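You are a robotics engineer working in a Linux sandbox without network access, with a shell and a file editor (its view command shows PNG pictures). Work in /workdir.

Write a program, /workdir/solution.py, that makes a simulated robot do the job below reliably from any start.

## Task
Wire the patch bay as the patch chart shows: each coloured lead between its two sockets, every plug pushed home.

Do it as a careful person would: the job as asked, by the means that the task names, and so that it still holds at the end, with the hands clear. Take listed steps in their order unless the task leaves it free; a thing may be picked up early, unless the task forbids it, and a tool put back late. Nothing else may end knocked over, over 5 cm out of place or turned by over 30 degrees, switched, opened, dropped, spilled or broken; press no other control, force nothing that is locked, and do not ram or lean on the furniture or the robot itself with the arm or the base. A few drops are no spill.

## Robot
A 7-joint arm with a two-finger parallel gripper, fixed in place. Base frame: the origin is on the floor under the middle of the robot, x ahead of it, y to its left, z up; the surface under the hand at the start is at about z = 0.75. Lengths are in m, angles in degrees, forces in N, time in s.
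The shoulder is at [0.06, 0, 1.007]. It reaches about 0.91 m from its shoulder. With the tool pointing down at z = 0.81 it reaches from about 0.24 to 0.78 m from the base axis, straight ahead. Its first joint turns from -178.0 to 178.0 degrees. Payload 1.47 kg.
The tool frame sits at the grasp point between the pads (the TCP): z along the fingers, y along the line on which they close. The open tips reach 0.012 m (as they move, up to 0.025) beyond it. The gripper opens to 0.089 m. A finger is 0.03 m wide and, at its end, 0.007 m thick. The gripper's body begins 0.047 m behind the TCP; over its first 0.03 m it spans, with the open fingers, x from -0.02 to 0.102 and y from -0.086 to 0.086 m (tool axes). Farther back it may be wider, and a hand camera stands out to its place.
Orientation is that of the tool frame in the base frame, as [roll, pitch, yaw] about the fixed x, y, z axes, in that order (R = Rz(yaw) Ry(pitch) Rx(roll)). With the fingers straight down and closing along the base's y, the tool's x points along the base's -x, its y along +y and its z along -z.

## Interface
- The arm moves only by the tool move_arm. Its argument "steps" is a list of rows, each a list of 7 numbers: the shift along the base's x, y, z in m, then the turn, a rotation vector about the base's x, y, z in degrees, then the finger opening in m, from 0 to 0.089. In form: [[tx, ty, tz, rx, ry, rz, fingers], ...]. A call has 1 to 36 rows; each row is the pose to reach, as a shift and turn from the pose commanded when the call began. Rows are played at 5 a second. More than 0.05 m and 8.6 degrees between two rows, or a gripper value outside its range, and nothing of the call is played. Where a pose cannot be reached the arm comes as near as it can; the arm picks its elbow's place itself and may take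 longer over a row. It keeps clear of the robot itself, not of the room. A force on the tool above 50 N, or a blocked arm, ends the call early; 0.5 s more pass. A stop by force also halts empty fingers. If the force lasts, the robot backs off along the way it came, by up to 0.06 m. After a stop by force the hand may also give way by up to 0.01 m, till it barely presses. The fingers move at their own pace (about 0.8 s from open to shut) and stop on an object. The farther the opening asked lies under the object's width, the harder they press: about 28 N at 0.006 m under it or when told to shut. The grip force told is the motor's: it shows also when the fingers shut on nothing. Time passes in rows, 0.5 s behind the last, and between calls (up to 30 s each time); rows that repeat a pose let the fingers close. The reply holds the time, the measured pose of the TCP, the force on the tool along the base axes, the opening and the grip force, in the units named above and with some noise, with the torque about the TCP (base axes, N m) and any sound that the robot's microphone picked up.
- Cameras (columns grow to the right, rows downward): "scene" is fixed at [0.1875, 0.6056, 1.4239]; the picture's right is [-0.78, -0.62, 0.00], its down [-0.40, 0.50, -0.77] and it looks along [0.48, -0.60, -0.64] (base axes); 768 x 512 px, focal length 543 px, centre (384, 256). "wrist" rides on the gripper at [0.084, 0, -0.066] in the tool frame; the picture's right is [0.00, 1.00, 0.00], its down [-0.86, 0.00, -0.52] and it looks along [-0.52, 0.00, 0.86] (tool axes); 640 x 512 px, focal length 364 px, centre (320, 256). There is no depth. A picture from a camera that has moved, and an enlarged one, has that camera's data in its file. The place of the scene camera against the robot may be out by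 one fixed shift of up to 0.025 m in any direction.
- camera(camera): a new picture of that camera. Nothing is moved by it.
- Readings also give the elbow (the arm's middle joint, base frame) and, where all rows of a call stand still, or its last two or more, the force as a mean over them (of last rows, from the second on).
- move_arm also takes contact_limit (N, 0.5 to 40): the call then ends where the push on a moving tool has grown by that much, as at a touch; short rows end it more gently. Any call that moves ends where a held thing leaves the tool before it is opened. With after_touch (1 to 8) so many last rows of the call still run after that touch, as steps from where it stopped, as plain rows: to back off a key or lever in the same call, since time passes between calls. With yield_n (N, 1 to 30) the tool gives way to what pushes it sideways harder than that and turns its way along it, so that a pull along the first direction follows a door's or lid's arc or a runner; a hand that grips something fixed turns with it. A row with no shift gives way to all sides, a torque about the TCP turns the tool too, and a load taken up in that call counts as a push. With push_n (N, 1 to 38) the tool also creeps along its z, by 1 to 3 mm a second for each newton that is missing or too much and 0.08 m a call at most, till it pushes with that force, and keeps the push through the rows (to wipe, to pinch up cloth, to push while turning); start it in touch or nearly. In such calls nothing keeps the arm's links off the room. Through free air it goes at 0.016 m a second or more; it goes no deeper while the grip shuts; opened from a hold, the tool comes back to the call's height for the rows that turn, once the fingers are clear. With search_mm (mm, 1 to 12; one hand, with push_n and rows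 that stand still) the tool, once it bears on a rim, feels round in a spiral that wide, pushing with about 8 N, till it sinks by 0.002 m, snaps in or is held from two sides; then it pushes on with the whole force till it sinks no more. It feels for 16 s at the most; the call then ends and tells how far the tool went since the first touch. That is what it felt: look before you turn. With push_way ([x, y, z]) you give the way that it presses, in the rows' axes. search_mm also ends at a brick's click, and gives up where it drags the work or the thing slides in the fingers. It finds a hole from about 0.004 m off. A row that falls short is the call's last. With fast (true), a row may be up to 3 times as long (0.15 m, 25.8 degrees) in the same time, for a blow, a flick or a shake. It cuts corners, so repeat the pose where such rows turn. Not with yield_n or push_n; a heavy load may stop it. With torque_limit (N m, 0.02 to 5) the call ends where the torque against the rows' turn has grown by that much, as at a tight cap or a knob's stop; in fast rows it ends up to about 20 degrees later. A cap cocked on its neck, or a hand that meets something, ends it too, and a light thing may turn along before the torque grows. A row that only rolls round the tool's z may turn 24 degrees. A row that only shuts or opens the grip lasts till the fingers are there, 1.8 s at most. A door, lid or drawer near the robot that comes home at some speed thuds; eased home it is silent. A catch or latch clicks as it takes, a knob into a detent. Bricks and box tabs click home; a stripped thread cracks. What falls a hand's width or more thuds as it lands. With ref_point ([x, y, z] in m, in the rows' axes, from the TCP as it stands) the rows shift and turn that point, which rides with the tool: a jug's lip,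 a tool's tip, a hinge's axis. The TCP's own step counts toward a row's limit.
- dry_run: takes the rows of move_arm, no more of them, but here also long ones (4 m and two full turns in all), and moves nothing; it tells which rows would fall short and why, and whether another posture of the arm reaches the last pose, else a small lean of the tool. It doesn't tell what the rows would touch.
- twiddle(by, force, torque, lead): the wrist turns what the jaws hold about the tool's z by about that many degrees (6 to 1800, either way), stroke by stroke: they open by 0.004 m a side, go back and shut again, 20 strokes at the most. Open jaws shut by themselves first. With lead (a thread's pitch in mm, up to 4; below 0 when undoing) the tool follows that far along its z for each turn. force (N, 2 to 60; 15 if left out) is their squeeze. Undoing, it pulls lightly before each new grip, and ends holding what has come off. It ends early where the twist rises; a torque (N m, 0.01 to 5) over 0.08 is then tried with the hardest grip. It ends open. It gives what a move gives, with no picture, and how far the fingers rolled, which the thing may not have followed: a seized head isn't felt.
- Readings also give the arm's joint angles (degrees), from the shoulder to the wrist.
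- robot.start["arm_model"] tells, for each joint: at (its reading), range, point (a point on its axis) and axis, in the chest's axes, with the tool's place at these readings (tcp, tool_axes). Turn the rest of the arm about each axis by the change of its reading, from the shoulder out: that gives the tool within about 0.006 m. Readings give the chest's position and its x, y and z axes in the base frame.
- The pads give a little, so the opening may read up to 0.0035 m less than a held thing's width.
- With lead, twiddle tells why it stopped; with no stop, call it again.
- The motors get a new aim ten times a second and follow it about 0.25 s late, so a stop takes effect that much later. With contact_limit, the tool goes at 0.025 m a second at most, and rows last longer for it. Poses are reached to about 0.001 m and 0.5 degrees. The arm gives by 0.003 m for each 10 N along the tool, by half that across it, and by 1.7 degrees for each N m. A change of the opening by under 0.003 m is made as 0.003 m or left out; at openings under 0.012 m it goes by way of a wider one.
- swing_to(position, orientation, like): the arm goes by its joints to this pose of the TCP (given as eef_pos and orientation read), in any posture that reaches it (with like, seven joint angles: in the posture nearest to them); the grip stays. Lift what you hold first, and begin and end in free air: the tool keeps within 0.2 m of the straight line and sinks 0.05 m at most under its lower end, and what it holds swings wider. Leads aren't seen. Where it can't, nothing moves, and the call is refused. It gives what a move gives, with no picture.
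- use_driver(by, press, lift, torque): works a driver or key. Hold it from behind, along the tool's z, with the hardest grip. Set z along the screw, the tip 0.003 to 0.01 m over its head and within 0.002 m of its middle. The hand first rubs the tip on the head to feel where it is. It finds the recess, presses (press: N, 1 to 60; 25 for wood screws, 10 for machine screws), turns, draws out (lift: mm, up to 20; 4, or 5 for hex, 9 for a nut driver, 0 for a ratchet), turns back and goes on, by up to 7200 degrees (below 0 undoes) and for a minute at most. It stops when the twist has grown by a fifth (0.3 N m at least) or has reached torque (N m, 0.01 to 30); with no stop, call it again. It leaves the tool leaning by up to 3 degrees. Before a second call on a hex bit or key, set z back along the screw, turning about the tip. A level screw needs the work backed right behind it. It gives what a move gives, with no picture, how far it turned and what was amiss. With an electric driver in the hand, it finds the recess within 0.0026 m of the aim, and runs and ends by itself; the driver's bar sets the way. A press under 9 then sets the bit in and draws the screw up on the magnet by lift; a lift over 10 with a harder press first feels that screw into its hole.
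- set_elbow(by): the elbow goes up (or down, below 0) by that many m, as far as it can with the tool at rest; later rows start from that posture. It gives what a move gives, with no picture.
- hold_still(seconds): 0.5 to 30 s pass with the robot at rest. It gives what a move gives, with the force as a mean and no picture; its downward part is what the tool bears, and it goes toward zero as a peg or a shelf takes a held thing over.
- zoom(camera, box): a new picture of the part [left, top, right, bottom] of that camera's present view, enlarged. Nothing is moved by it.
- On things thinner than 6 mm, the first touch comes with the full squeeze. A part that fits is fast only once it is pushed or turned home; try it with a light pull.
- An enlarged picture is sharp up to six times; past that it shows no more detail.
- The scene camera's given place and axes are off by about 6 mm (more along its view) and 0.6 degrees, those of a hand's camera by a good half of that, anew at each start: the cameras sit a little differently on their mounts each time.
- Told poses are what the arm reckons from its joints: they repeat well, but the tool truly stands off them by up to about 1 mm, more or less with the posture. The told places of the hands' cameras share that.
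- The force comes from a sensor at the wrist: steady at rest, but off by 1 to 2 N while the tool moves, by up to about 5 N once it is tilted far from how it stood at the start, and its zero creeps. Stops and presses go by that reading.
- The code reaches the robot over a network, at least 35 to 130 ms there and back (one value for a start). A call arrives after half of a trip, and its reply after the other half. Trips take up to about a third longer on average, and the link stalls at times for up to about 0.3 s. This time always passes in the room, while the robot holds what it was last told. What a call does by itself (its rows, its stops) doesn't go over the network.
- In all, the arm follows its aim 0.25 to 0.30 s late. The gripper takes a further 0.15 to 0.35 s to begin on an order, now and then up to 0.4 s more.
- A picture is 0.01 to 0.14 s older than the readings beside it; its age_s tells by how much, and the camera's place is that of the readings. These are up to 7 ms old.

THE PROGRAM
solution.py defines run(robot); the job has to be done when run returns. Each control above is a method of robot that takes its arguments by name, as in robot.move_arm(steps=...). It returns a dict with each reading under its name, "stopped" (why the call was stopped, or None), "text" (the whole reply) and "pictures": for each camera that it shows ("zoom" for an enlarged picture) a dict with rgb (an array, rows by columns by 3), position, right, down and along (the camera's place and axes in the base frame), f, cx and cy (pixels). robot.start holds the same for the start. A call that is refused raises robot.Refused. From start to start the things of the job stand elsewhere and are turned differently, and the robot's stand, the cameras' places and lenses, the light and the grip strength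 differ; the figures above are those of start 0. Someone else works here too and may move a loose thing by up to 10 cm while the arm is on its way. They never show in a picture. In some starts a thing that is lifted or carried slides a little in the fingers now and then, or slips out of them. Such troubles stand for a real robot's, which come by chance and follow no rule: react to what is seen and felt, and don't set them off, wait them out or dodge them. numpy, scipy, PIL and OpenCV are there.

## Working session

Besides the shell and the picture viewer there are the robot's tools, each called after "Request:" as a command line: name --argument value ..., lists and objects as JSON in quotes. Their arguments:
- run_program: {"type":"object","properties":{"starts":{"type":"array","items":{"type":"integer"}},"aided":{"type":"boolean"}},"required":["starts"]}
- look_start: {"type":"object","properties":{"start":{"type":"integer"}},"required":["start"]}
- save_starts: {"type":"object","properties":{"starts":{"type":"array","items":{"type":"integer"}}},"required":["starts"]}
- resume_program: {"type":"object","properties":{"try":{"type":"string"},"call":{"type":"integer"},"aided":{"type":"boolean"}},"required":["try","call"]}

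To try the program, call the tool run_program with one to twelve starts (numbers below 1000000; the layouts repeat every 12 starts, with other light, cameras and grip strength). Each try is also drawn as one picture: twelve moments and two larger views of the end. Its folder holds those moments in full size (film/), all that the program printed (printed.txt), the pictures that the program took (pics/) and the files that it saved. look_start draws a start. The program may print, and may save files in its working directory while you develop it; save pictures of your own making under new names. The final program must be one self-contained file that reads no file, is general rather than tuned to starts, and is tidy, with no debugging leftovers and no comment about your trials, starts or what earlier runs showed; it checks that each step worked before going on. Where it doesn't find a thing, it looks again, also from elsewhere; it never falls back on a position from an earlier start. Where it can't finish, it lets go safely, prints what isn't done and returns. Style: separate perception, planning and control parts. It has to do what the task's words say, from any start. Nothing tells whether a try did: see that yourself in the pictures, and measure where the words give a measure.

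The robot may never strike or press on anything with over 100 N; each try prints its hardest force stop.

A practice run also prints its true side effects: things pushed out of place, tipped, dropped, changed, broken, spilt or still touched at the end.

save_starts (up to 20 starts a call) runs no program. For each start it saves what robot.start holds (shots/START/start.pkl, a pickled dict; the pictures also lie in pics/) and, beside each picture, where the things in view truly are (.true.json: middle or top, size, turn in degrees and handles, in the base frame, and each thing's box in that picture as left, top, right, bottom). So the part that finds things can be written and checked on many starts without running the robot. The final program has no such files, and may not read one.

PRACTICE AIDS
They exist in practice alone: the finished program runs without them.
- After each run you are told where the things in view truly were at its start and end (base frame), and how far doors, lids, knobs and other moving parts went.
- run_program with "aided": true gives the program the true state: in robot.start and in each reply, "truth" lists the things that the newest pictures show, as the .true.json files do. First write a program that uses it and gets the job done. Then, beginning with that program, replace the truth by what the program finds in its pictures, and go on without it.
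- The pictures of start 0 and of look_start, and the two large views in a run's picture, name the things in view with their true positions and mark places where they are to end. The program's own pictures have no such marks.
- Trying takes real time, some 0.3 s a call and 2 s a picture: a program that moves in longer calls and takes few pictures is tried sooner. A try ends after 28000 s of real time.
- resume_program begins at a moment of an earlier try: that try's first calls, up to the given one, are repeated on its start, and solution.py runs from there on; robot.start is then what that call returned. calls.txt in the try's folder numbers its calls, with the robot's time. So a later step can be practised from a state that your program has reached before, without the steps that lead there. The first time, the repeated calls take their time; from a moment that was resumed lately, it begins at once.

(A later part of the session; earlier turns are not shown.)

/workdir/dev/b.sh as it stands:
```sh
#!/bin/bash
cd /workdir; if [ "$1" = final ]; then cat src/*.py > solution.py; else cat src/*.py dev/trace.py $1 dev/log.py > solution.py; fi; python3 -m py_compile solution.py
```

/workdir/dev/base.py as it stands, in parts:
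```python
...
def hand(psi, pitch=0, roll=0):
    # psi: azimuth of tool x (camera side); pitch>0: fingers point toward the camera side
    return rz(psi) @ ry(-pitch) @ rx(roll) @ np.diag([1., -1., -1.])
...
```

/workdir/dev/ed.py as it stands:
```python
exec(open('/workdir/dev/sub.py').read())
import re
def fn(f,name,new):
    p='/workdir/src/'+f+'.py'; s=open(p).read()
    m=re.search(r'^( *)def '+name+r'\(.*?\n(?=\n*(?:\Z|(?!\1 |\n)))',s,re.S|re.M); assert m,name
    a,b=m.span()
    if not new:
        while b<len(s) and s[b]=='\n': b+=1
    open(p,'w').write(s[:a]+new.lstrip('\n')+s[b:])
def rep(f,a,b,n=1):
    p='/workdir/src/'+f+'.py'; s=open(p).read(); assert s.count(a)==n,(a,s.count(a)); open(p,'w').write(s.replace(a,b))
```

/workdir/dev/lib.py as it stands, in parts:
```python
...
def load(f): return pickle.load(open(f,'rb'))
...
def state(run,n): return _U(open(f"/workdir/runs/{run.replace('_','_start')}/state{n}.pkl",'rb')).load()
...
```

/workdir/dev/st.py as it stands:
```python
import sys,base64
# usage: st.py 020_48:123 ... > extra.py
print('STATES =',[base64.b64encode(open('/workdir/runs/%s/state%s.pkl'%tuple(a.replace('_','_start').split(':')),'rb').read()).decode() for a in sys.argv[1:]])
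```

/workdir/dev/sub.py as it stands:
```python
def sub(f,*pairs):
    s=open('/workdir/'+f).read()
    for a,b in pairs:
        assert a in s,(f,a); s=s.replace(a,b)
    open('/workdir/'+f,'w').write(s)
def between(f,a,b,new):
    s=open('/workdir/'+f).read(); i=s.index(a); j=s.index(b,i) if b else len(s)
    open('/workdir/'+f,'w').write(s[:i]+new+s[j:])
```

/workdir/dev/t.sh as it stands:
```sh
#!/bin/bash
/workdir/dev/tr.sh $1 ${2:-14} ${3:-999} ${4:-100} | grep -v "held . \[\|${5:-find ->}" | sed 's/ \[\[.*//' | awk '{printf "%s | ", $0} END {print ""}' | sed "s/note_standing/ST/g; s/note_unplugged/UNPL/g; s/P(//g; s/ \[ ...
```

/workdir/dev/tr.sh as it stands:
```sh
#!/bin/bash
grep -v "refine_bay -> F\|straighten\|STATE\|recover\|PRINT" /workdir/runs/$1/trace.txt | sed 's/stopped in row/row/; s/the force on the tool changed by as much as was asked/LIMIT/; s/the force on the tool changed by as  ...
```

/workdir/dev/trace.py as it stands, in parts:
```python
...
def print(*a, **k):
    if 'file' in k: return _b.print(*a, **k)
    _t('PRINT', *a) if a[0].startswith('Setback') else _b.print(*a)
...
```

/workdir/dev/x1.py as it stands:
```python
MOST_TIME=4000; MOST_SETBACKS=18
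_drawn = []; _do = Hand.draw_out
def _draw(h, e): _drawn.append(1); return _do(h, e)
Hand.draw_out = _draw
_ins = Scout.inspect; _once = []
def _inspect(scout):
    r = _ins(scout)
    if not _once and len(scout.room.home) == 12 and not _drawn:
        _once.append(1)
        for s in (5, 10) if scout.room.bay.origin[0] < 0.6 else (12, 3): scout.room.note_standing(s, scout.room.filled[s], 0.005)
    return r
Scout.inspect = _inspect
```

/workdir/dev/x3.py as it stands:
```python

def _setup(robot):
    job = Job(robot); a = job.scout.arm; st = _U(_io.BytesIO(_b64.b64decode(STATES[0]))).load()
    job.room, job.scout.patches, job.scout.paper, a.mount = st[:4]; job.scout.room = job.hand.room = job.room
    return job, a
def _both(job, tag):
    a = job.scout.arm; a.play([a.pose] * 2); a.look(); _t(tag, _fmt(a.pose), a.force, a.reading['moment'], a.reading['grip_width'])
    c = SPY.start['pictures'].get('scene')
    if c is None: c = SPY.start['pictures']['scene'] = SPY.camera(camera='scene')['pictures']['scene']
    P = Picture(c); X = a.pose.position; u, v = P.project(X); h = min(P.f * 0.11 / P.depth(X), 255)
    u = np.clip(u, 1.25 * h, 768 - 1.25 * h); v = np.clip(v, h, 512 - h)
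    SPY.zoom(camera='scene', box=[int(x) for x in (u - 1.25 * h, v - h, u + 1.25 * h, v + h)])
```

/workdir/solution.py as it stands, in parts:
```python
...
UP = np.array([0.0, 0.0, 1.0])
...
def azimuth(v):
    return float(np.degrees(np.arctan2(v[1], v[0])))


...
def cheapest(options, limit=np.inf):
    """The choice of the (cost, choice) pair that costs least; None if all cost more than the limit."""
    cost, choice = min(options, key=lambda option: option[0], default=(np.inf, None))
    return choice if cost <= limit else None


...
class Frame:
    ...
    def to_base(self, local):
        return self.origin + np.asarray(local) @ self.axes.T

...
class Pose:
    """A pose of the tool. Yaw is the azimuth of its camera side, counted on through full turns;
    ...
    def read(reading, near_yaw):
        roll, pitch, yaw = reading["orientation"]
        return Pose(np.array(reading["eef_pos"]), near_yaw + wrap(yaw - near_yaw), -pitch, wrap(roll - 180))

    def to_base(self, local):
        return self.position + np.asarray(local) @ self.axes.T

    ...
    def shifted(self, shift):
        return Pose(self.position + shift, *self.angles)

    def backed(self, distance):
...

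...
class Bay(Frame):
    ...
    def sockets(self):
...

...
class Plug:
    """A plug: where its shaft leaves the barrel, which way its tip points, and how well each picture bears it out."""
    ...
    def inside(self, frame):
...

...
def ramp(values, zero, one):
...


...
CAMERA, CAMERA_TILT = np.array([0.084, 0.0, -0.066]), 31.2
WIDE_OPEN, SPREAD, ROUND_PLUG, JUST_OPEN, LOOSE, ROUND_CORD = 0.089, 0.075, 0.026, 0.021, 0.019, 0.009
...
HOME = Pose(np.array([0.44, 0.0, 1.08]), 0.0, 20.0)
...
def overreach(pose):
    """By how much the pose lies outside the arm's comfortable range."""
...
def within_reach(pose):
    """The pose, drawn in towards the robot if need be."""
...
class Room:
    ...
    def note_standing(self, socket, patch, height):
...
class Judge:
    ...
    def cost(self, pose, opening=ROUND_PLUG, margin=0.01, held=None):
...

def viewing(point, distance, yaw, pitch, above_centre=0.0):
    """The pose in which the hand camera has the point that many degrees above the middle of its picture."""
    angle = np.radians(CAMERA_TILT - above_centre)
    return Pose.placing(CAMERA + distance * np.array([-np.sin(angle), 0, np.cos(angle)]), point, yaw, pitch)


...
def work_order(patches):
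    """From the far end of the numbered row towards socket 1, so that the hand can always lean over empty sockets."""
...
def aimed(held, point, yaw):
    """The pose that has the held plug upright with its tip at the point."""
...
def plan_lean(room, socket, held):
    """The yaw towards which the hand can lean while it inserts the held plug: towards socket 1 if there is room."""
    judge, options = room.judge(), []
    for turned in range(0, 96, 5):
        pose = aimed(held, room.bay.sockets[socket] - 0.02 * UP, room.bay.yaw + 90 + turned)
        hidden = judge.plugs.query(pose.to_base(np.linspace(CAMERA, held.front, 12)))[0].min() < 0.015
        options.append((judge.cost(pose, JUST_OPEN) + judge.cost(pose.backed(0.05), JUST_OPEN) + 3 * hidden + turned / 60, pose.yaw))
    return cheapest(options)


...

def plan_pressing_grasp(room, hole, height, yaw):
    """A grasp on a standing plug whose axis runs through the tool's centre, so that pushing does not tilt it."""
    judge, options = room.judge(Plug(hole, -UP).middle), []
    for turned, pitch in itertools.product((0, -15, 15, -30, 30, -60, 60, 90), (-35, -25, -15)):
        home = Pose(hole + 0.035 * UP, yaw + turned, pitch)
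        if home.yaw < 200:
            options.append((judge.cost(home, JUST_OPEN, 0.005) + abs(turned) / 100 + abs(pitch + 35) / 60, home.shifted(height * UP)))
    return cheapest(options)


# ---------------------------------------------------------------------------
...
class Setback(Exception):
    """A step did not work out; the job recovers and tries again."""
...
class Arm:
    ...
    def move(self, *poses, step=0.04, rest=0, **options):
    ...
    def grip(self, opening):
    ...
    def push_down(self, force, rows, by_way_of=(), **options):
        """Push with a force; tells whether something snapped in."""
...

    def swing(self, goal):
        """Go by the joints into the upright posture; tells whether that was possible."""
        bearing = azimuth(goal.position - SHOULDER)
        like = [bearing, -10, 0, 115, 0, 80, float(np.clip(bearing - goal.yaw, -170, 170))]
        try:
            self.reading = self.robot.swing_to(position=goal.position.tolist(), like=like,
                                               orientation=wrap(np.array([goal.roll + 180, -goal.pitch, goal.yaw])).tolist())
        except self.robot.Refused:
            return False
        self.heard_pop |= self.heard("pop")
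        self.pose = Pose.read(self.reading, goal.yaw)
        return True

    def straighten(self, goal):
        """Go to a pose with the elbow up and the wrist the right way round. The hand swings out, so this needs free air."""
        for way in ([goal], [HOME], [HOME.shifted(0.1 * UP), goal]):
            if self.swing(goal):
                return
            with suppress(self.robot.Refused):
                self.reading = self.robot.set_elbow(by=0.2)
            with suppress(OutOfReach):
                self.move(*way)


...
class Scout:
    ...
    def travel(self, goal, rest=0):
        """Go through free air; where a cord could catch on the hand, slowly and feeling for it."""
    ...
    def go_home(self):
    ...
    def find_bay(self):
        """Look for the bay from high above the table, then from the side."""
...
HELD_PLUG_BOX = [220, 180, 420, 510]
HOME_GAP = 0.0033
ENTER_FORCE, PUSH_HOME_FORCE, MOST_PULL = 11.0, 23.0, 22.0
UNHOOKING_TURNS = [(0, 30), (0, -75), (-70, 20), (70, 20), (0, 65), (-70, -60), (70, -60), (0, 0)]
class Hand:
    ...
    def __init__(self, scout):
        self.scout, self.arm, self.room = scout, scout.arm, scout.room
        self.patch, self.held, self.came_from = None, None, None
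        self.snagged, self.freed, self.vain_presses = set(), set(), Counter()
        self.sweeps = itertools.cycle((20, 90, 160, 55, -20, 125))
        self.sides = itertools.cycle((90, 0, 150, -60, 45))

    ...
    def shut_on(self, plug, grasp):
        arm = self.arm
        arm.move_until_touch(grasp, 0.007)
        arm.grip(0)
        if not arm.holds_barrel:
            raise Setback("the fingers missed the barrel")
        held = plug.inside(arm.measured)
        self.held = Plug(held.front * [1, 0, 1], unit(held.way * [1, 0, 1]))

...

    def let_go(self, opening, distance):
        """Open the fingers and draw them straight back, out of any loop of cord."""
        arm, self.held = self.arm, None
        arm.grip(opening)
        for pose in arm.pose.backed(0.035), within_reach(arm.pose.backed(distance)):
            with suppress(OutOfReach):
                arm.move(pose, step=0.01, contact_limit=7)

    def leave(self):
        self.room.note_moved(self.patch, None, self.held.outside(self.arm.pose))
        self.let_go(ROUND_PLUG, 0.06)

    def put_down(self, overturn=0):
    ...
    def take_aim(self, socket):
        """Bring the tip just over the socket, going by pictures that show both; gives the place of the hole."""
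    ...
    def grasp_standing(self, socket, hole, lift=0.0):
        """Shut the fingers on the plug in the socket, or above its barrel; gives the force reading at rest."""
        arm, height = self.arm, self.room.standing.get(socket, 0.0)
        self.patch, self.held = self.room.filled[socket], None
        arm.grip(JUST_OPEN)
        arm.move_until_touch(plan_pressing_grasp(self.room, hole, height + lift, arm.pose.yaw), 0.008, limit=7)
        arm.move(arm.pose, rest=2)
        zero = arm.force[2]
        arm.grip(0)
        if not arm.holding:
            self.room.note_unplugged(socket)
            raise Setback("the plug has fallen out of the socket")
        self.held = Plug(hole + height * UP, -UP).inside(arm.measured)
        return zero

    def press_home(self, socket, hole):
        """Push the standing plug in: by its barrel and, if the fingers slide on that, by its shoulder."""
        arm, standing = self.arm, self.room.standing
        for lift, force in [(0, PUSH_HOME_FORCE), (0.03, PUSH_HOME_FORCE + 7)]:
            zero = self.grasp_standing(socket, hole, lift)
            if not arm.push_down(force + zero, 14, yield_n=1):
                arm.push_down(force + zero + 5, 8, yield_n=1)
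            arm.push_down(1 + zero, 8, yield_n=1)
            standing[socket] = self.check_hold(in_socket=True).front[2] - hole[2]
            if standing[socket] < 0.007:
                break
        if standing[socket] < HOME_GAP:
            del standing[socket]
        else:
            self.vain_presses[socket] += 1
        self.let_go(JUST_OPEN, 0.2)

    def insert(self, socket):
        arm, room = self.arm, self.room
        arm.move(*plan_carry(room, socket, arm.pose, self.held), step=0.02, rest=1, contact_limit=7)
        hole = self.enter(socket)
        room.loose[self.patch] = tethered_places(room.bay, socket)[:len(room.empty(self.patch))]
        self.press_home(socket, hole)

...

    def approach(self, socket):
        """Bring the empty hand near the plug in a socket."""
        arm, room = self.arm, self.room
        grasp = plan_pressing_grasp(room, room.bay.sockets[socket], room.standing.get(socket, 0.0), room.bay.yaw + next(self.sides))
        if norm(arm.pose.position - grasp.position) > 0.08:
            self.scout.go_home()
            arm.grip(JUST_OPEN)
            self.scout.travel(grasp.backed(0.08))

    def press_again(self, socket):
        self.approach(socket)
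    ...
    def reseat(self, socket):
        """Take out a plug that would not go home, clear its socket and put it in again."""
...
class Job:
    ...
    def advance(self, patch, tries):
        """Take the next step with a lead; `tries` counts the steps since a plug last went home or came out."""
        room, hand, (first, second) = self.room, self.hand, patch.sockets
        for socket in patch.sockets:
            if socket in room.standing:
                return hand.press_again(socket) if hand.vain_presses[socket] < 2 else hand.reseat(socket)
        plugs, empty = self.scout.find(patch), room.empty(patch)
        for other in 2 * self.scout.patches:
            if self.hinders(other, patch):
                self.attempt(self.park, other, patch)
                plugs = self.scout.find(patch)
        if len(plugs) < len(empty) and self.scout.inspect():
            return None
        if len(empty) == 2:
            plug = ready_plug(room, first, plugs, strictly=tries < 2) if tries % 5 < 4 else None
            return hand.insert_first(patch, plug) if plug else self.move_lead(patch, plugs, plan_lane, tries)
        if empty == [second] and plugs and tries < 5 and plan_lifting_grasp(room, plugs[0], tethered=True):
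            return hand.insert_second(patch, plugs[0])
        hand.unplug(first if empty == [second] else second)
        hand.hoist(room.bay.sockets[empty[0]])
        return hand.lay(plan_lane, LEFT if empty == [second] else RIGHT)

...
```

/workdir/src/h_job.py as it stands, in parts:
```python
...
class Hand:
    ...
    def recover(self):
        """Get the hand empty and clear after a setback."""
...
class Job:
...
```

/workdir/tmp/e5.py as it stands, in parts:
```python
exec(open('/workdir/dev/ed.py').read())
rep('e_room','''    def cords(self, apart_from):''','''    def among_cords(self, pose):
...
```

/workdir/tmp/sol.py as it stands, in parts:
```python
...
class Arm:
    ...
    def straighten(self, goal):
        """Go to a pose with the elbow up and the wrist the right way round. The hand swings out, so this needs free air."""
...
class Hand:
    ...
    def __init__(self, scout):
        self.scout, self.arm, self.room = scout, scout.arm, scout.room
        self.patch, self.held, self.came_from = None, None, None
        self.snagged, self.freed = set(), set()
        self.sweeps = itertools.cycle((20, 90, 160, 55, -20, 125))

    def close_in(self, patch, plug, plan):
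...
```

```bash
cd /workdir && cat dev/trace.py dev/log.py | cut -c1-220
```

```text
# ---- dev tracing ----
import builtins as _b, traceback as _tb
np.set_printoptions(suppress=True, precision=4, linewidth=200)
_T = open('trace.txt', 'w')
_NAMES = {0: 'red', 1: 'yellow', 3: 'green', 4: 'purple', 5: 'white', 6: 'blue'}
def _fmt(v):
    if isinstance(v, Patch): return _NAMES[v.sockets[0]]
    if isinstance(v, Plug): return f"P({v.front.round(4)} az{azimuth(v.way):.0f} dr{v.droop:.0f} {'' if v.support is None else v.support.round(2)})"
    if isinstance(v, Pose): return f"H({v.position.round(3)} {v.yaw:.0f} {v.pitch:.0f})"
    if isinstance(v, Frame): return f"F({v.origin.round(4)} {v.yaw:.1f})"
    if isinstance(v, (list, tuple)): return '[' + ' '.join(_fmt(x) for x in v[:2]) + ']'
    if isinstance(v, (float, np.floating)): return f'{v:.4f}'
    if isinstance(v, (int, str, np.ndarray, np.integer, np.bool_)) or v is None: return str(v)
    return '.'
def _t(*a): _b.print(f'#{len(SPY.meta)-1}', *a, file=_T, flush=True); _b.print('--', *a, file=SPY.log, flush=True)
def _wrap(owner, name, before=True):
    f = owner[name] if isinstance(owner, dict) else getattr(owner, name)
    def g(*a, **k):
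        if before: _t(name, *(_fmt(x) for x in a if _fmt(x) != '.'))
        r = f(*a, **k)
        if r is not None or not before: _t('  ', name, '->', _fmt(r))
        return r
    owner.__setitem__(name, g) if isinstance(owner, dict) else setattr(owner, name, g)
for _n in ('move_lead', 'draw_out', 'slide_out', 'insert_first', 'insert_second', 'recover', 'reseat', 'unplug', 'clear_hole', 'make_room', 'pull_up'): _wrap(Hand, _n)
for _n in ('find_bay', 'inspect'): _wrap(Scout, _n)
_wrap(Arm, 'straighten'); _wrap(Scout, 'find', False); _wrap(Room, 'note_standing'); _wrap(Room, 'note_unplugged')
for _n in ('standing_height', 'refine_bay', 'plan_slackening', 'plan_rocking'): _wrap(globals(), _n, False)
_mh = measure_held
def measure_held(picture, pose, expected, in_socket=False, doubt=1):
    marks = 3 - in_socket; r = _mh(picture, pose, expected, in_socket, doubt); SPY.meta[-1].update(tag='held', expected=(expected.front, expected.way), marks=marks, doubt=doubt)
    _t('   held' if doubt == 1 else 'REGRIP', marks, None if r is None else f"{((r.middle - expected.middle) * 1000).round(1)} {angle_between(r.way, expected.way):.1f} s{angle_between(r.way, UP):.0f}" + f' k{r.way[1] * 5
def _snap(job, tag):
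    c = SPY.start['pictures'].get('scene')
    if c is None: c = SPY.start['pictures']['scene'] = SPY.camera(camera='scene')['pictures']['scene']
    P = Picture(c); X = job.room.bay.to_base([-0.08, 0.03, 0.02]); u, v = P.project(X); h = min(P.f * 0.22 / P.depth(X), 255)
    u = np.clip(u, 1.5 * h, 768 - 1.5 * h); v = np.clip(v, h, 512 - h); SPY.tag = 'snap ' + tag
    SPY.zoom(camera='scene', box=[int(x) for x in (u - 1.5 * h, v - h, u + 1.5 * h, v + h)]); SPY.tag = ''
def _traced(name):
    f = getattr(Job, name)
    def g(job, patch, *a):
        SPY.extra = dict(mount=job.scout.arm.mount, colour=patch.rgb, paper=job.scout.paper, name=_fmt(patch), bay=(job.room.bay.origin, job.room.bay.axes), colours=[p.rgb for p in job.scout.patches])
        job.scout.arm.play([job.scout.arm.pose]); _keep(job)
        try: return f(job, patch, *a)
        except Setback as e: _t('SETBACK', e, [f.name for f in _tb.extract_tb(e.__traceback__) if f.name != 'g'][1:]); raise
        finally: _snap(job, _fmt(patch))
    setattr(Job, name, g)
_ph = Hand.press_home
def _press(hand, socket, hole):
    ch = hand.check_hold
    def c(**k):
        r = ch(**k); tr = [t['centre'][2] for t in SPY.truth or [] if t['name'].endswith('plug') and norm((np.array(t['centre']) - hole)[:2]) < 0.012]
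        _t('HEIGHT', socket, f'{(r.front[2] - hole[2]) * 1000:.1f}', *tr); return r
    hand.check_hold = c
    try: return _ph(hand, socket, hole)
    finally: del hand.check_hold
Hand.press_home = _press
import pickle as _pk, io as _io, base64 as _b64
class _P(_pk.Pickler):
    def persistent_id(s, o): return o.__name__ if isinstance(o, type) and o.__name__ in ('Room', 'Bay', 'Frame', 'Patch', 'Plug', 'Pose') else None
class _U(_pk.Unpickler):
    def persistent_load(s, n): return globals()[n]
STATES = []
def _keep(job):
    a = job.scout.arm; _t('STATE', SPY.n)
    _P(open(f'state{SPY.n}.pkl', 'wb')).dump((job.room, job.scout.patches, job.scout.paper, a.mount, a.pose, a.opening, {k: v for k, v in a.reading.items() if k != 'pictures'}))
_traced('advance'); _traced('park')
class _Enough(Exception): pass
_att = Job.attempt; _SETBACKS = []; MOST_SETBACKS = 8; MOST_TIME = 2200
def _attempt(job, *a):
    ok = _att(job, *a)
    if not ok: _SETBACKS.append(1)
    if len(_SETBACKS) >= MOST_SETBACKS or SPY.last['time_s'] > MOST_TIME: raise _Enough
    return ok
Job.attempt = _attempt
def print(*a, **k):
    if 'file' in k: return _b.print(*a, **k)
    _t('PRINT', *a) if a[0].startswith('Setback') else _b.print(*a)
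def run(robot):
    job = Job(robot)
    if STATES:
        a = job.scout.arm; st = min((_U(_io.BytesIO(_b64.b64decode(s))).load() for s in STATES), key=lambda s: norm(s[4].position - a.pose.position))
        job.room, job.scout.patches, job.scout.paper, a.mount, a.pose, a.opening, _ = st; job.scout.room = job.hand.room = job.room
        job.scout.study_bay = job.scout.study_chart = job.survey = lambda: None
    try: job.work()
    except _Enough: _b.print('cut short')
    _b.print(len(job.room.home), 'home', len(_SETBACKS), 'setbacks'); _t('END', len(job.room.home), 'home', len(_SETBACKS), 'setbacks', SPY.last['time_s'])


# ---- dev logging ----
import pickle as _pk
class _Spy:
    def __init__(s, robot):
        s._r = robot; s.start = robot.start; s.Refused = robot.Refused; s.meta = []; s.n = 0; s.tag = ''; s.extra = {}; s.last = robot.start; s.truth = None
        s.log = open('moves.txt', 'w')
    def __getattr__(s, name):
        f = getattr(s._r, name)
        def call(**kw):
            try: r = f(**kw)
            except s.Refused as e: _t('REFUSED', name, str(e)[:90]); raise
            finally: s.n += 1
            if r.get('eef_pos') is not None: s.last = r
            if r.get('pictures'):
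                pc = {k: v for k, v in list(r['pictures'].values())[0].items() if k != 'rgb'}
                pc.update({k: s.last.get(k) for k in ('eef_pos', 'orientation', 'grip_width', 'time_s')}, truth=r.get('truth'), tag=s.tag, **s.extra)
                s.meta.append(pc); _pk.dump(s.meta, open('meta.pkl', 'wb')); s.truth = r.get('truth')
            opts = {k: (len(v) if k == 'steps' else np.round(v, 3).tolist() if not isinstance(v, str) else v) for k, v in kw.items()}
            odd = [l for l in r['text'].split('\n') if l and not l.startswith(('time_s', 'eef_pos', 'orient', 'contact_f', 'moment', 'grip_w', 'grasp_f', 'joint', 'elbow', 'chest'))]
            print(r.get('time_s'), len(s.meta) - 1, name, opts, *(r.get(k) for k in ('eef_pos', 'orientation', 'contact_force', 'grip_width', 'joint angles')), odd or '', file=s.log, flush=True)
            return r
        return call
_run = run
def run(robot):
    global SPY
    SPY = _Spy(robot); _run(SPY)
```

```bash
cd /workdir && grep -n "def ramp" -A4 src/*.py && dev/b.sh final && cat > tmp/lean.py <<'E'
import sys,glob,pickle,re
sys.path.insert(0,'/workdir')
from solution import *
import solution as S
class U(pickle.Unpickler):
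    def persistent_load(s,n): return getattr(S,n)
for run in sorted(glob.glob('runs/048_start*')):
    best=None
    for f in sorted(glob.glob(run+'/state*.pkl'),key=lambda f:int(re.findall(r'state(\d+)',f)[0])):
        st=U(open(f,'rb')).load(); room=st[0]
        if 4 in room.filled and 15 not in room.filled: best=st
    if not best: continue
    room=best[0]; patch=room.filled[4]; room.loose[patch]=[]
    hole=room.bay.sockets[15]
    s=np.radians(32); way=np.array([np.sin(s),0,np.cos(s)]); held=Plug(np.array([0.0,0,0.02])+0.02*way,way)
    judge=room.judge(); out=[]
    for turned in range(0,96,10):
        pose=aimed(held,hole-0.02*UP,room.bay.yaw+90+turned)
        hidden = judge.plugs.query(pose.to_base(np.linspace(CAMERA, held.front, 12)))[0].min() < 0.015
        out.append(f"{judge.cost(pose, JUST_OPEN) + judge.cost(pose.backed(0.05), JUST_OPEN):.1f}{'h' if hidden else ''}")
    print(run[-3:],f'bay yaw {room.bay.yaw:.0f} az {azimuth(hole):.0f} rel0 {room.bay.yaw+90-azimuth(hole):.0f} x {hole[0]:.2f}',' '.join(out))
    room.note_standing(15,patch,0.011)
    judge=room.judge(Plug(hole,-UP).middle)
    if run[-1] in '09':
      for pitch in (-35,-25,-15):
        print('    press',pitch,' '.join(f"{y}:{judge.cost(Pose(hole+0.035*UP,room.bay.yaw+y,pitch),JUST_OPEN,0.005):.2f}" for y in range(90,200,10)))
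E
python3 tmp/lean.py
```

```text
src/d_plugs.py:50:def ramp(values, zero, one):
src/d_plugs.py-51-    return np.clip((values - zero) / (one - zero), 0, 1)
src/d_plugs.py-52-
src/d_plugs.py-53-
src/d_plugs.py-54-def chroma(rgb):
120 bay yaw -7 az -17 rel0 100 x 0.58 1.8h 1.0h 1.2 1.3 1.8 3.2 1.6 0.4 0.2 0.0
    press -35 90:3.70 100:1.32 110:1.92 120:1.25 130:2.07 140:3.21 150:3.94 160:2.51 170:0.85 180:0.16 190:0.01
    press -25 90:4.57 100:1.70 110:0.40 120:0.32 130:0.65 140:2.16 150:2.73 160:2.45 170:1.07 180:0.25 190:0.12
    press -15 90:4.13 100:1.45 110:0.39 120:0.36 130:0.35 140:0.32 150:0.30 160:2.40 170:1.08 180:0.45 190:0.22
121 bay yaw 2 az -17 rel0 110 x 0.54 1.8h 1.0h 1.2 1.3 1.8 3.2 1.6 0.4 0.2 0.0
122 bay yaw 12 az -8 rel0 110 x 0.55 1.7h 1.0h 1.2 1.3 1.8 3.2 1.6 0.4 0.2 0.0
123 bay yaw -10 az -18 rel0 98 x 0.53 1.8h 1.0h 1.3 1.3 1.8 3.3 1.6 0.5 0.2 0.0
124 bay yaw -6 az -18 rel0 102 x 0.53 1.8h 1.0h 1.2 1.3 1.8 3.2 1.6 0.4 0.2 0.0
125 bay yaw 3 az -18 rel0 111 x 0.53 1.8h 1.0h 1.2 1.3 1.8 3.2 1.6 0.4 0.2 0.0
126 bay yaw 0 az -17 rel0 107 x 0.61 1.8h 1.0h 1.2 1.3 1.8 3.2 1.6 0.4 0.2 0.0
127 bay yaw -2 az -9 rel0 97 x 0.51 1.8h 1.1h 1.3 1.3 1.8 3.3 1.6 0.5 0.2 0.0
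128 bay yaw 3 az -19 rel0 112 x 0.51 1.7h 1.0h 1.2 1.3 1.8 3.2 1.6 0.4 0.2 0.0
129 bay yaw 3 az -27 rel0 120 x 0.58 1.7h 1.0h 1.2 1.3 1.8 3.2 1.6 0.4 0.2 0.0
    press -35 90:3.69 100:1.32 110:1.93 120:1.25 130:2.07 140:3.21 150:3.93 160:2.51 170:0.85 180:0.16 190:0.01
    press -25 90:4.58 100:1.70 110:0.40 120:0.32 130:0.65 140:2.17 150:2.72 160:2.45 170:1.07 180:0.25 190:0.12
    press -15 90:4.11 100:1.44 110:0.39 120:0.36 130:0.35 140:0.32 150:0.30 160:2.39 170:1.08 180:0.45 190:0.22
130 bay yaw 4 az -9 rel0 102 x 0.55 1.8h 1.0h 1.2 1.3 1.8 3.2 1.6 0.4 0.2 0.0
    press -35 90:3.68 100:1.32 110:1.93 120:1.25 130:2.07 140:3.21 150:3.93 160:2.51 170:0.86 180:0.16 190:0.01
    press -25 90:4.58 100:1.70 110:0.40 120:0.32 130:0.65 140:2.17 150:2.72 160:2.45 170:1.07 180:0.25 190:0.12
    press -15 90:4.11 100:1.44 110:0.39 120:0.36 130:0.35 140:0.32 150:0.30 160:2.39 170:1.08 180:0.45 190:0.22
131 bay yaw -2 az -11 rel0 98 x 0.61 1.8h 1.0h 1.3 1.3 1.8 3.3 1.6 0.5 0.2 0.0
```

```bash
cd /workdir && cat > tmp/e.py <<'E'
exec(open('/workdir/dev/ed.py').read())
# B: wrist range
rep('f_plans','''def viewing(point,''','''def wrist_strain(pose):
    """The cost of a yaw near, or beyond, the farthest that the last joint and the elbow can give together."""
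    turned = pose.yaw - azimuth(pose.position)
    return 0.3 * ramp(turned, 190, 206) + 10 * (turned > 206)


def viewing(point,''')
rep('f_plans','''        options.append((judge.cost(pose, JUST_OPEN) + judge.cost(pose.backed(0.05), JUST_OPEN) + 3 * hidden + turned / 60, pose.yaw))
''','''        cramped = judge.cost(pose, JUST_OPEN) + judge.cost(pose.backed(0.05), JUST_OPEN)
        options.append((cramped + wrist_strain(pose) + 3 * hidden + turned / 60, pose.yaw))
''')
fn('f_plans','plan_pressing_grasp','''
def plan_pressing_grasp(room, hole, height, yaw):
    """A grasp on a standing plug whose axis runs through the tool's centre, so that pushing does not tilt it."""
    judge, options = room.judge(Plug(hole, -UP).middle), []
    for turned, pitch in itertools.product((0, 5, 10, 15, -15, -30, 30, -60, 60, 90), (-35, -25, -15)):
        home = Pose(hole + 0.035 * UP, yaw + turned, pitch)
        awkward = wrist_strain(home) + 300 * overreach(home.backed(0.08)) + abs(turned) / 100 + abs(pitch + 35) / 60
        options.append((judge.cost(home, JUST_OPEN, 0.005) + awkward, home.shifted(height * UP)))
    return cheapest(options)
''')
rep('g_arm','''    def swing(self, goal):''','''    def unwind(self):
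        """Turn the last joint away from the end of its range, where the arm can follow no row."""
        last = self.reading["joint angles"][6]
        if abs(last) > 170:
            self.move(Pose(self.pose.position, *(self.pose.angles + [15 * np.sign(last), 0, 0])), contact_limit=7)

    def swing(self, goal):''')
rep('g_arm','''        for way in ([goal], [HOME], [HOME.shifted''','''        if self.pose.position[2] < HOME.position[2] - 0.1:
            raise Setback("the hand is too low to swing")
        for way in ([goal], [HOME], [HOME.shifted''')
fn('h_job','let_go','''
    def let_go(self, opening, distance):
        """Open the fingers and draw them straight back, out of any loop of cord."""
        arm, self.held = self.arm, None
        arm.grip(opening)
        try:
            arm.move(arm.pose.backed(0.035), step=0.01, contact_limit=7)
        except OutOfReach:
            arm.unwind()
        with suppress(OutOfReach):
            arm.move(within_reach(arm.pose.backed(distance - 0.035)), step=0.01, contact_limit=7)
''')
# A: snap
rep('h_job','HOME_GAP = 0.0033\n','NEARLY_HOME, HOME_AFTER_SNAP, SURELY_HOME = 0.007, 0.0033, 0.0015\nAPPROACH_SIDES = (90, 0, 150, -60, 45)\n')
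rep('h_job','''        self.snagged, self.freed, self.vain_presses = set(), set(), Counter()
''','''        self.snagged, self.freed = set(), set()
        self.snapped, self.vain_presses = set(), Counter()
''')
rep('h_job','itertools.cycle((90, 0, 150, -60, 45))','itertools.cycle(APPROACH_SIDES)')
rep('h_job','''            if not arm.push_down(force + zero, 14, yield_n=1):
                arm.push_down(force + zero + 5, 8, yield_n=1)
''','''            if arm.push_down(force + zero, 14, yield_n=1) or arm.push_down(force + zero + 5, 8, yield_n=1):
                self.snapped.add(socket)
''')
rep('h_job','''            if standing[socket] < 0.007:
                break
        if standing[socket] < HOME_GAP:
''','''            if standing[socket] < NEARLY_HOME:
                break
        if standing[socket] < (HOME_AFTER_SNAP if socket in self.snapped else SURELY_HOME):
''')
rep('h_job','''    def insert(self, socket):''','''    def is_stuck(self, socket):
        """Whether more pressing is of no use. A plug that sinks nearly home without a snap has a cord under it."""
        pinching = socket not in self.snapped and self.room.standing[socket] < NEARLY_HOME
        return self.vain_presses[socket] >= (1 if pinching else 2)

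    def insert(self, socket):''')
rep('h_job','''        arm = self.arm
        for attempt in range(3):
            hole = self.take_aim(socket)''','''        arm = self.arm
        self.snapped.discard(socket)
        for attempt in range(3):
            hole = self.take_aim(socket)''')
rep('h_job','return hand.press_again(socket) if hand.vain_presses[socket] < 2 else hand.reseat(socket)','return hand.reseat(socket) if hand.is_stuck(socket) else hand.press_again(socket)')
# C: approach
fn('h_job','approach','''
    def approach(self, socket):
        """Bring the empty hand near the plug in a socket, from another side each time until the plug has been grasped."""
        scout, room = self.scout, self.room
        scout.go_home()
        scout.find_bay()
        grasp = plan_pressing_grasp(room, room.bay.sockets[socket], room.standing.get(socket, 0.0), room.bay.yaw + next(self.sides))
        self.arm.grip(JUST_OPEN)
        scout.travel(grasp.backed(0.08))
''')
rep('h_job','''        self.held = Plug(hole + height * UP, -UP).inside(arm.measured)
''','''        self.held = Plug(hole + height * UP, -UP).inside(arm.measured)
        self.sides = itertools.cycle(APPROACH_SIDES)
''')
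E
python3 tmp/e.py && cp solution.py tmp/old_solution.py && dev/b.sh final && cat > tmp/cmp.py <<'E'
import sys,glob,pickle,re
sys.path.insert(0,'/workdir'); sys.path.insert(0,'/workdir/tmp')
from solution import *
import solution as S, old_solution as O
class U(pickle.Unpickler):
    def persistent_load(s,n): return getattr(S,n)
for run in sorted(glob.glob('runs/048_start*')):
    fs=sorted(glob.glob(run+'/state*.pkl'),key=lambda f:int(re.findall(r'state(\d+)',f)[0]))
    st=U(open(fs[-1],'rb')).load(); room=st[0]; room.filled={}; room.standing={}; room.loose={p:[] for p in room.loose}
    s=np.radians(32); way=np.array([np.sin(s),0,np.cos(s)]); held=Plug(np.array([0.0,0,0.02])+0.02*way,way)
    out=[]
    for patch in work_order(st[1]):
        for k in patch.sockets:
            hole=room.bay.sockets[k]
            y0,y1=O.plan_lean(room,k,held),plan_lean(room,k,held)
            room.note_standing(k,patch,0.011)
            a,b=O.plan_pressing_grasp(room,hole,0.011,y0),plan_pressing_grasp(room,hole,0.011,y1)
            if abs(y0-y1)+abs(a.yaw-b.yaw)+abs(a.pitch-b.pitch)>0.1: out.append(f'{k}: {y0-azimuth(hole):.0f},{a.yaw-azimuth(hole):.0f}/{a.pitch} -> {y1-azimuth(hole):.0f},{b.yaw-azimuth(hole):.0f}/{b.pitch}')
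    print(run[-3:],' | '.join(out))
E
python3 tmp/cmp.py
```

```text
120 15: 115,130/-25.0 -> 115,120/-25.0 | 1: 81,66/-35.0 -> 81,81/-35.0 | 10: 178,178/-35.0 -> 178,183/-35.0
121 15: 125,140/-25.0 -> 125,130/-25.0 | 10: 186,186/-35.0 -> 186,191/-35.0
122 15: 125,140/-25.0 -> 125,130/-25.0 | 10: 186,186/-35.0 -> 186,191/-35.0
123 15: 111,126/-25.0 -> 111,116/-25.0 | 10: 173,173/-35.0 -> 173,178/-35.0
124 15: 117,132/-25.0 -> 117,122/-25.0 | 10: 179,179/-35.0 -> 179,184/-35.0
125 15: 126,141/-25.0 -> 126,131/-25.0 | 10: 187,187/-35.0 -> 187,192/-35.0
126 15: 122,137/-25.0 -> 122,127/-25.0 | 10: 186,186/-35.0 -> 186,191/-35.0
127 15: 112,127/-25.0 -> 112,117/-25.0 | 10: 172,172/-35.0 -> 172,177/-35.0
128 15: 127,142/-25.0 -> 127,132/-25.0 | 10: 188,188/-35.0 -> 188,193/-35.0
129 15: 135,150/-25.0 -> 135,140/-25.0 | 10: 199,199/-35.0 -> 199,204/-35.0
130 15: 117,132/-25.0 -> 117,122/-25.0 | 10: 179,179/-35.0 -> 179,184/-35.0
131 15: 113,128/-25.0 -> 113,118/-25.0 | 10: 176,176/-35.0 -> 176,181/-35.0 | 0: 81,81/-35.0 -> 81,81/-25.0
```

```bash
cd /workdir && python3 - <<'E'
exec(open('/workdir/dev/ed.py').read())
rep('f_plans','300 * overreach(home.backed(0.08))','50 * overreach(home.backed(0.08))')
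E
echo "MOST_TIME=4000; MOST_SETBACKS=18" > dev/x1.py
(python3 dev/st.py 050_165:257; echo "MOST_TIME=1250; MOST_SETBACKS=8") > dev/x2.py; dev/b.sh dev/x2.py; grep -n "STATE 257" -A3 runs/050_start165/moves.txt | cut -c1-200
```

```text
317:-- STATE 257
318-776.2 56 move_arm {'steps': 2, 'contact_limit': 8} [0.4225, -0.0867, 0.9064] [-179.8, -14.5, -72.5] [-0.5, 0.6, -0.4] 0.0255 [-17.1, -18.6, 9.5, 148.5, -14.3, 44.3, 74.3] 
319-778.1 56 move_arm {'steps': 6} [0.3619, -0.0562, 1.0404] [-180.0, -25.0, -45.1] [-0.4, 0.4, -0.5] 0.0255 [-7.8, -51.6, 6.7, 152.1, -12.9, 61.1, 46.8] ['mean force: [-1.0, 0.52, 0.0]']
320-780.3 56 move_arm {'steps': 3} [0.3626, -0.0564, 1.0401] [-180.0, -24.9, -45.1] [-0.6, 0.5, -0.6] 0.0888 [-7.8, -51.4, 6.7, 152.1, -12.9, 61.0, 46.8] ['mean force: [-0.58, 0.51, -0.53]']
```

Request:
resume_program --try "050_start165" --call 257

```text
start 165: the program ran to its end; ended at 1349 s after 232 calls; force stops 0; side effects: none; picture: runs/051_start165/film.png
truly, at the start (base frame, m): green patch lead middle [0.7, 0.326, 0.753]; green plug middle [0.58, 0.303, 0.757], turned -68.0 degrees; green plug middle [0.598, 0.26, 0.757], turned -68.0 degrees; white patch lead middle [0.648, 0.157, 0.753]; white plug middle [0.536, 0.207, 0.757], turned -103.0 degrees; white plug middle [0.526, 0.162, 0.757], turned -103.0 degrees; red patch lead middle [0.541, -0.031, 0.753]; red plug middle [0.452, 0.052, 0.757], turned -122.0 degrees; red plug middle [0.427, 0.014, 0.757], turned -122.0 degrees; blue patch lead middle [0.523, -0.304, 0.754]; blue plug middle [0.452, -0.245, 0.757], turned -67.0 degrees; blue plug middle [0.47, -0.287, 0.757], turned -67.0 degrees; yellow patch lead middle [0.553, -0.436, 0.753]; yellow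 plug middle [0.441, -0.387, 0.757], turned -103.0 degrees; yellow plug middle [0.431, -0.432, 0.757], turned -103.0 degrees; purple patch lead middle [0.604, -0.516, 0.753]
truly, at the end (base frame, m): green patch lead middle [0.7, 0.326, 0.753]; green plug middle [0.58, 0.303, 0.757], turned -68.0 degrees; green plug middle [0.598, 0.26, 0.757], turned -68.0 degrees; white patch lead middle [0.609, -0.259, 0.879]; white plug middle [0.648, -0.218, 0.813], turned 177.0 degrees; white plug middle [0.583, -0.18, 0.813], turned -140.0 degrees; red patch lead middle [0.482, 0.318, 0.757]; red plug middle [0.416, 0.344, 0.757], turned -44.0 degrees; red plug middle [0.341, 0.279, 0.757], turned -95.0 degrees; blue patch lead middle [0.636, -0.221, 0.852]; blue plug middle [0.647, -0.254, 0.813], turned 176.0 degrees; blue plug middle [0.582, -0.216, 0.813], turned 7.0 degrees; yellow patch lead middle [0.546, 0.361, 0.761]; yellow plug middle [0.458, 0.438, 0.757], turned -108.0 degrees; yellow plug middle [0.411, 0.354, 0.769], turned -95.0 degrees; purple patch lead middle [0.63, -0.247, 0.925]
cut short
6 home 0 setbacks
```

```bash
cd /workdir; dev/t.sh 051_start165 0 999 100; echo; grep -n "note_standing 5 white" -B6 -A22 runs/050_start165/moves.txt | head -40 | cut -c1-230 | sed -e "s/move_arm//; s/'steps': //; s/'contact_limit'/cl/; s/None None None None None//; s/\['mean force[^]]*\]'//"; grep -n "STATE" runs/050_start165/moves.txt | sed -n 6,10p
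```

```text
#0 insert_first white [0.454 -0.099 0.763] az101 dr-10 | #6 ST 5 white 0.010 | #7 HEIGHT 5 2.9 | #9 reseat 5 | #9 unplug 5 | #9 find_bay | #10 UNPL 5 | #12 clear_hole [0.647 -0.216 0.804] | #15 ST 5 white 0.010 | #16 HEIGHT 5 -0.1 | #18 insert_second white [0.462 -0.197 0.762] az132 dr22 | #22 REGRIP 3 [-5.2 0.1 -0.4] 2.2 s35 | #25 ST 12 white 0.011 | #26 HEIGHT 12 -0.1 | #28 move_lead purple [0.481 -0.551 0.757] az-173 dr3 | #33 insert_first purple [0.473 -0.105 0.758] az86 dr-1 | #39 ST 4 purple 0.011 | #40 HEIGHT 4 0.1 | #42 insert_second purple [0.454 -0.112 0.757] az124 dr12 | #46 REGRIP 3 [-5.8 0. -5.5] 8.0 s29 | #49 ST 15 purple 0.011 | #50 HEIGHT 15 -0.1 | #51 END 6 home 0 setbacks 1348.6 | 

344-None 62 zoom {'camera': 'wrist', 'box': [220, 180, 420, 510]}  ['1.55 times; it has an f, cx and cy of its own']
345---    held 3 [-0.7  0.  -0.4] 3.3 s41
346-834.2 62  {7, cl: 8} [0.6499, -0.1963, 0.8658] [-179.7, 40.7, 88.8] [-0.3, 1.2, -0.9] 0.014 [-4.7, 34.2, -1.9, 93.3, -47.7, 59.3, -67.1] ]
347-838.2 62  {3, 'push_n': 10.17, 'push_way': [0, 0, -1], 'search_mm': 4} [0.65, -0.1956, 0.8434] [-179.1, 42.2, 89.0] [-0.2, 0.7, 0.0] 0.014 [-3.6, 37.0, -2.8, 93.0, -49.3, 58.7, -64.4] ['mean force: [-1.24, 1.2
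348-None 63 zoom {'camera': 'wrist', 'box': [220, 180, 420, 510]}  ['1.55 times; it has an f, cx and cy of its own']
349---    held 2 [-0.7  0.   0. ] 0.1 s41
350:-- note_standing 5 white 0.0116
351-839.7 63  {3} [0.65, -0.1956, 0.8434] [-179.1, 42.2, 89.0] [-0.3, 1.0, -0.6] 0.0207 [-3.6, 37.0, -2.8, 93.0, -49.3, 58.7, -64.4] ]
352-842.2 63  {9, cl: 7} [0.6486, -0.2158, 0.8513] [179.9, 35.1, 89.1] [-0.3, 1.1, -0.6] 0.0207 [-9.6, 34.6, -0.7, 93.8, -43.7, 54.3, -72.0] 
353-843.4 63  {3} [0.6487, -0.2162, 0.8516] [179.9, 35.1, 89.1] [-0.2, 1.2, -0.6] 0.0207 [-9.6, 34.6, -0.7, 93.7, -43.7, 54.3, -72.1] ]
354-845.2 63  {3} [0.6488, -0.2161, 0.8516] [179.9, 35.1, 89.1] [-0.3, 0.8, -0.4] 0.014 [-9.6, 34.6, -0.7, 93.7, -43.7, 54.3, -72.1] ]
355-848.6 63  {14, 'push_n': 22.24, 'push_way': [0, 0, -1], 'yield_n': 1} [0.6488, -0.2165, 0.8432] [-180.0, 34.8, 88.8] [-0.5, -0.3, 21.5] 0.014 [-9.6, 35.6, -0.8, 93.4, -43.6, 53.9, -71.6] ['mean force: [-2.72, 
356-850.9 63  {8, 'push_n': 27.24, 'push_way': [0, 0, -1], 'yield_n': 1} [0.6487, -0.2171, 0.8375] [-179.8, 34.9, 88.9] [-2.6, 0.6, 26.1] 0.0137 [-9.6, 36.3, -1.0, 93.3, -43.9, 53.6, -71.3] ['mean force: [-1.63, 0
357-853.1 63  {8, 'push_n': 1.0, 'push_way': [0, 0, -1], 'yield_n': 1} [0.6488, -0.217, 0.8383] [-179.8, 35.0, 89.1] [1.3, 1.2, 1.9] 0.0137 [-9.5, 36.0, -1.0, 93.6, -44.0, 53.4, -71.3] ['mean force: [3.17, -0.18, 
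358-None 64 zoom {'camera': 'wrist', 'box': [220, 180, 420, 510]}  ['1.55 times; it has an f, cx and cy of its own']
359---    held 2 [-3.2  0.3 -3.8] 0.1 s35
360--- HEIGHT 5 3.3
361-854.8 64  {3} [0.6479, -0.2168, 0.8375] [-179.6, 35.4, 89.3] [0.9, 1.1, 2.1] 0.0207 [-9.3, 36.1, -1.1, 93.7, -44.4, 53.6, -71.0] ]
362-856.9 64  {4, cl: 7} [0.6472, -0.1967, 0.8652] [-179.5, 35.4, 89.3] [-0.4, 1.0, -0.9] 0.0204 [-7.8, 33.0, -0.2, 93.9, -43.1, 57.2, -71.6] 
363-864.1 64  {17, cl: 7} [0.6497, -0.102, 1.0007] [-179.5, 35.4, 89.3] [-0.4, 0.6, -0.5] 0.0204 [0.1, 25.0, 3.9, 83.7, -37.8, 78.1, -75.2] 
364-None 65 zoom {'camera': 'scene', 'box': [229, 145, 552, 361]}  ['2.37 times; it has an f, cx and cy of its own']
365-865.0 65  {1} [0.6498, -0.1024, 1.0005] [-179.5, 35.4, 89.3] [-0.3, 0.6, -0.6] 0.0204 [0.0, 25.1, 3.9, 83.7, -37.8, 78.1, -75.2] ]
366--- STATE 295
367-869.5 65  {4, cl: 8} [0.5636, -0.1243, 1.0115] [-179.6, 18.0, 63.8] [-0.4, 0.6, -0.2] 0.0204 [-8.2, 12.8, 2.0, 93.9, -17.4, 80.4, -65.9] 
368-872.0 65  {2, cl: 8} [0.5201, -0.1365, 1.0161] [-179.8, 9.4, 51.2] [-0.6, 0.4, -0.4] 0.0204 [-12.0, 3.9, -0.6, 103.8, -8.5, 76.9, -61.5] 
369-874.6 65  {10} [0.3487, -0.1805, 1.0382] [-179.7, -24.8, 0.1] [-0.5, 0.4, -0.3] 0.0204 [-27.2, -44.6, -11.2, 149.1, 8.4, 55.3, -40.4] ]
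370-876.8 65  {3} [0.3488, -0.1805, 1.0382] [-179.7, -24.8, 0.1] [-0.7, 0.4, -0.4] 0.0888 [-27.2, -44.6, -11.2, 149.0, 8.4, 55.3, -40.4] ]
371-None 66 camera {'camera': 'wrist'}  ['taken']
372---    find -> [P([ 0.4551 -0.1948  0.7587] az134 dr-1 [0.73])]
288:-- STATE 233
317:-- STATE 257
366:-- STATE 295
426:-- STATE 344
454:-- STATE 368
```

```bash
cd /workdir && (python3 dev/st.py 050_165:257; cat <<'E'
def _work(job):
    arm, hand = job.scout.arm, job.hand
    job.scout.go_home()
    arm.straighten(Pose(np.array([0.45, -0.1, 1.06]), 100.0, 20.0))
    arm.grip(JUST_OPEN)
    p = np.array([0.576, -0.294, 1.0])
    for yaw in (170, 185, 195, 205, 215):
        try: arm.move(Pose(p, yaw, -35.0), contact_limit=7)
        except Setback as e: _b.print(yaw, e, arm.reading['joint angles']); break
    for k in range(3):
        try: arm.move(Pose(p, 230, -35.0), contact_limit=7)
        except Setback as e: _b.print(e, arm.pose.yaw, arm.reading['joint angles'])
    try: arm.unwind()
    except Setback as e: _b.print('unwind', e)
    _b.print(arm.pose.position, arm.pose.yaw, arm.reading['joint angles'])
    hand.recover()
    _b.print(arm.pose.position, arm.pose.yaw, arm.reading['joint angles'])
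Job.work = _work
E
) > dev/x3.py; dev/b.sh dev/x3.py
```

```text
(no output)
```

Request:
resume_program --try "050_start165" --call 257

```text
start 165: the program ran to its end; ended at 826 s after 17 calls; force stops 0; side effects: none; picture: runs/052_start165/film.png
truly, at the start (base frame, m): green patch lead middle [0.7, 0.326, 0.753]; green plug middle [0.58, 0.303, 0.757], turned -68.0 degrees; green plug middle [0.598, 0.26, 0.757], turned -68.0 degrees; white patch lead middle [0.648, 0.157, 0.753]; white plug middle [0.536, 0.207, 0.757], turned -103.0 degrees; white plug middle [0.526, 0.162, 0.757], turned -103.0 degrees; red patch lead middle [0.541, -0.031, 0.753]; red plug middle [0.452, 0.052, 0.757], turned -122.0 degrees; red plug middle [0.427, 0.014, 0.757], turned -122.0 degrees; blue patch lead middle [0.523, -0.304, 0.754]; blue plug middle [0.452, -0.245, 0.757], turned -67.0 degrees; blue plug middle [0.47, -0.287, 0.757], turned -67.0 degrees; yellow patch lead middle [0.553, -0.436, 0.753]; yellow plug middle [0.441, -0.387, 0.757], turned -103.0 degrees; yellow plug middle [0.431, -0.432, 0.757], turned -103.0 degrees; purple patch lead middle [0.604, -0.516, 0.753]
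truly, at the end (base frame, m): green patch lead middle [0.7, 0.326, 0.753]; green plug middle [0.58, 0.303, 0.757], turned -68.0 degrees; green plug middle [0.598, 0.26, 0.757], turned -68.0 degrees; white patch lead middle [0.459, -0.244, 0.754]; white plug middle [0.455, -0.109, 0.757], turned -167.0 degrees; white plug middle [0.373, -0.16, 0.757], turned -157.0 degrees; red patch lead middle [0.482, 0.318, 0.757]; red plug middle [0.416, 0.344, 0.757], turned -44.0 degrees; red plug middle [0.341, 0.279, 0.757], turned -95.0 degrees; blue patch lead middle [0.62, -0.191, 0.861]; blue plug middle [0.648, -0.253, 0.813], turned 176.0 degrees; blue plug middle [0.582, -0.216, 0.813], turned 8.0 degrees; yellow patch lead middle [0.546, 0.361, 0.761]; yellow plug middle [0.458, 0.438, 0.757], turned -108.0 degrees; yellow plug middle [0.411, 0.354, 0.769], turned -95.0 degrees; purple patch lead middle [0.604, -0.516, 0.753]
195 a pose is out of reach [79.4, -92.1, -66.4, 109.8, -86.2, 77.9, -175.5]
a pose is out of reach 185.2 [79.3, -92.0, -66.4, 109.8, -86.2, 77.9, -175.5]
a pose is out of reach 185.2 [79.3, -92.0, -66.4, 109.8, -86.2, 77.9, -175.5]
a pose is out of reach 185.2 [79.3, -92.0, -66.4, 109.8, -86.2, 77.9, -175.5]
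[ 0.5761 -0.2941  0.9997] 170.2 [78.0, -87.9, -68.3, 113.9, -92.4, 76.5, -156.7]
[0.44 0.   1.08] 0.0 [45.9, -44.3, -32.7, 134.9, -30.6, 66.6, 25.6]
2 home 0 setbacks
```

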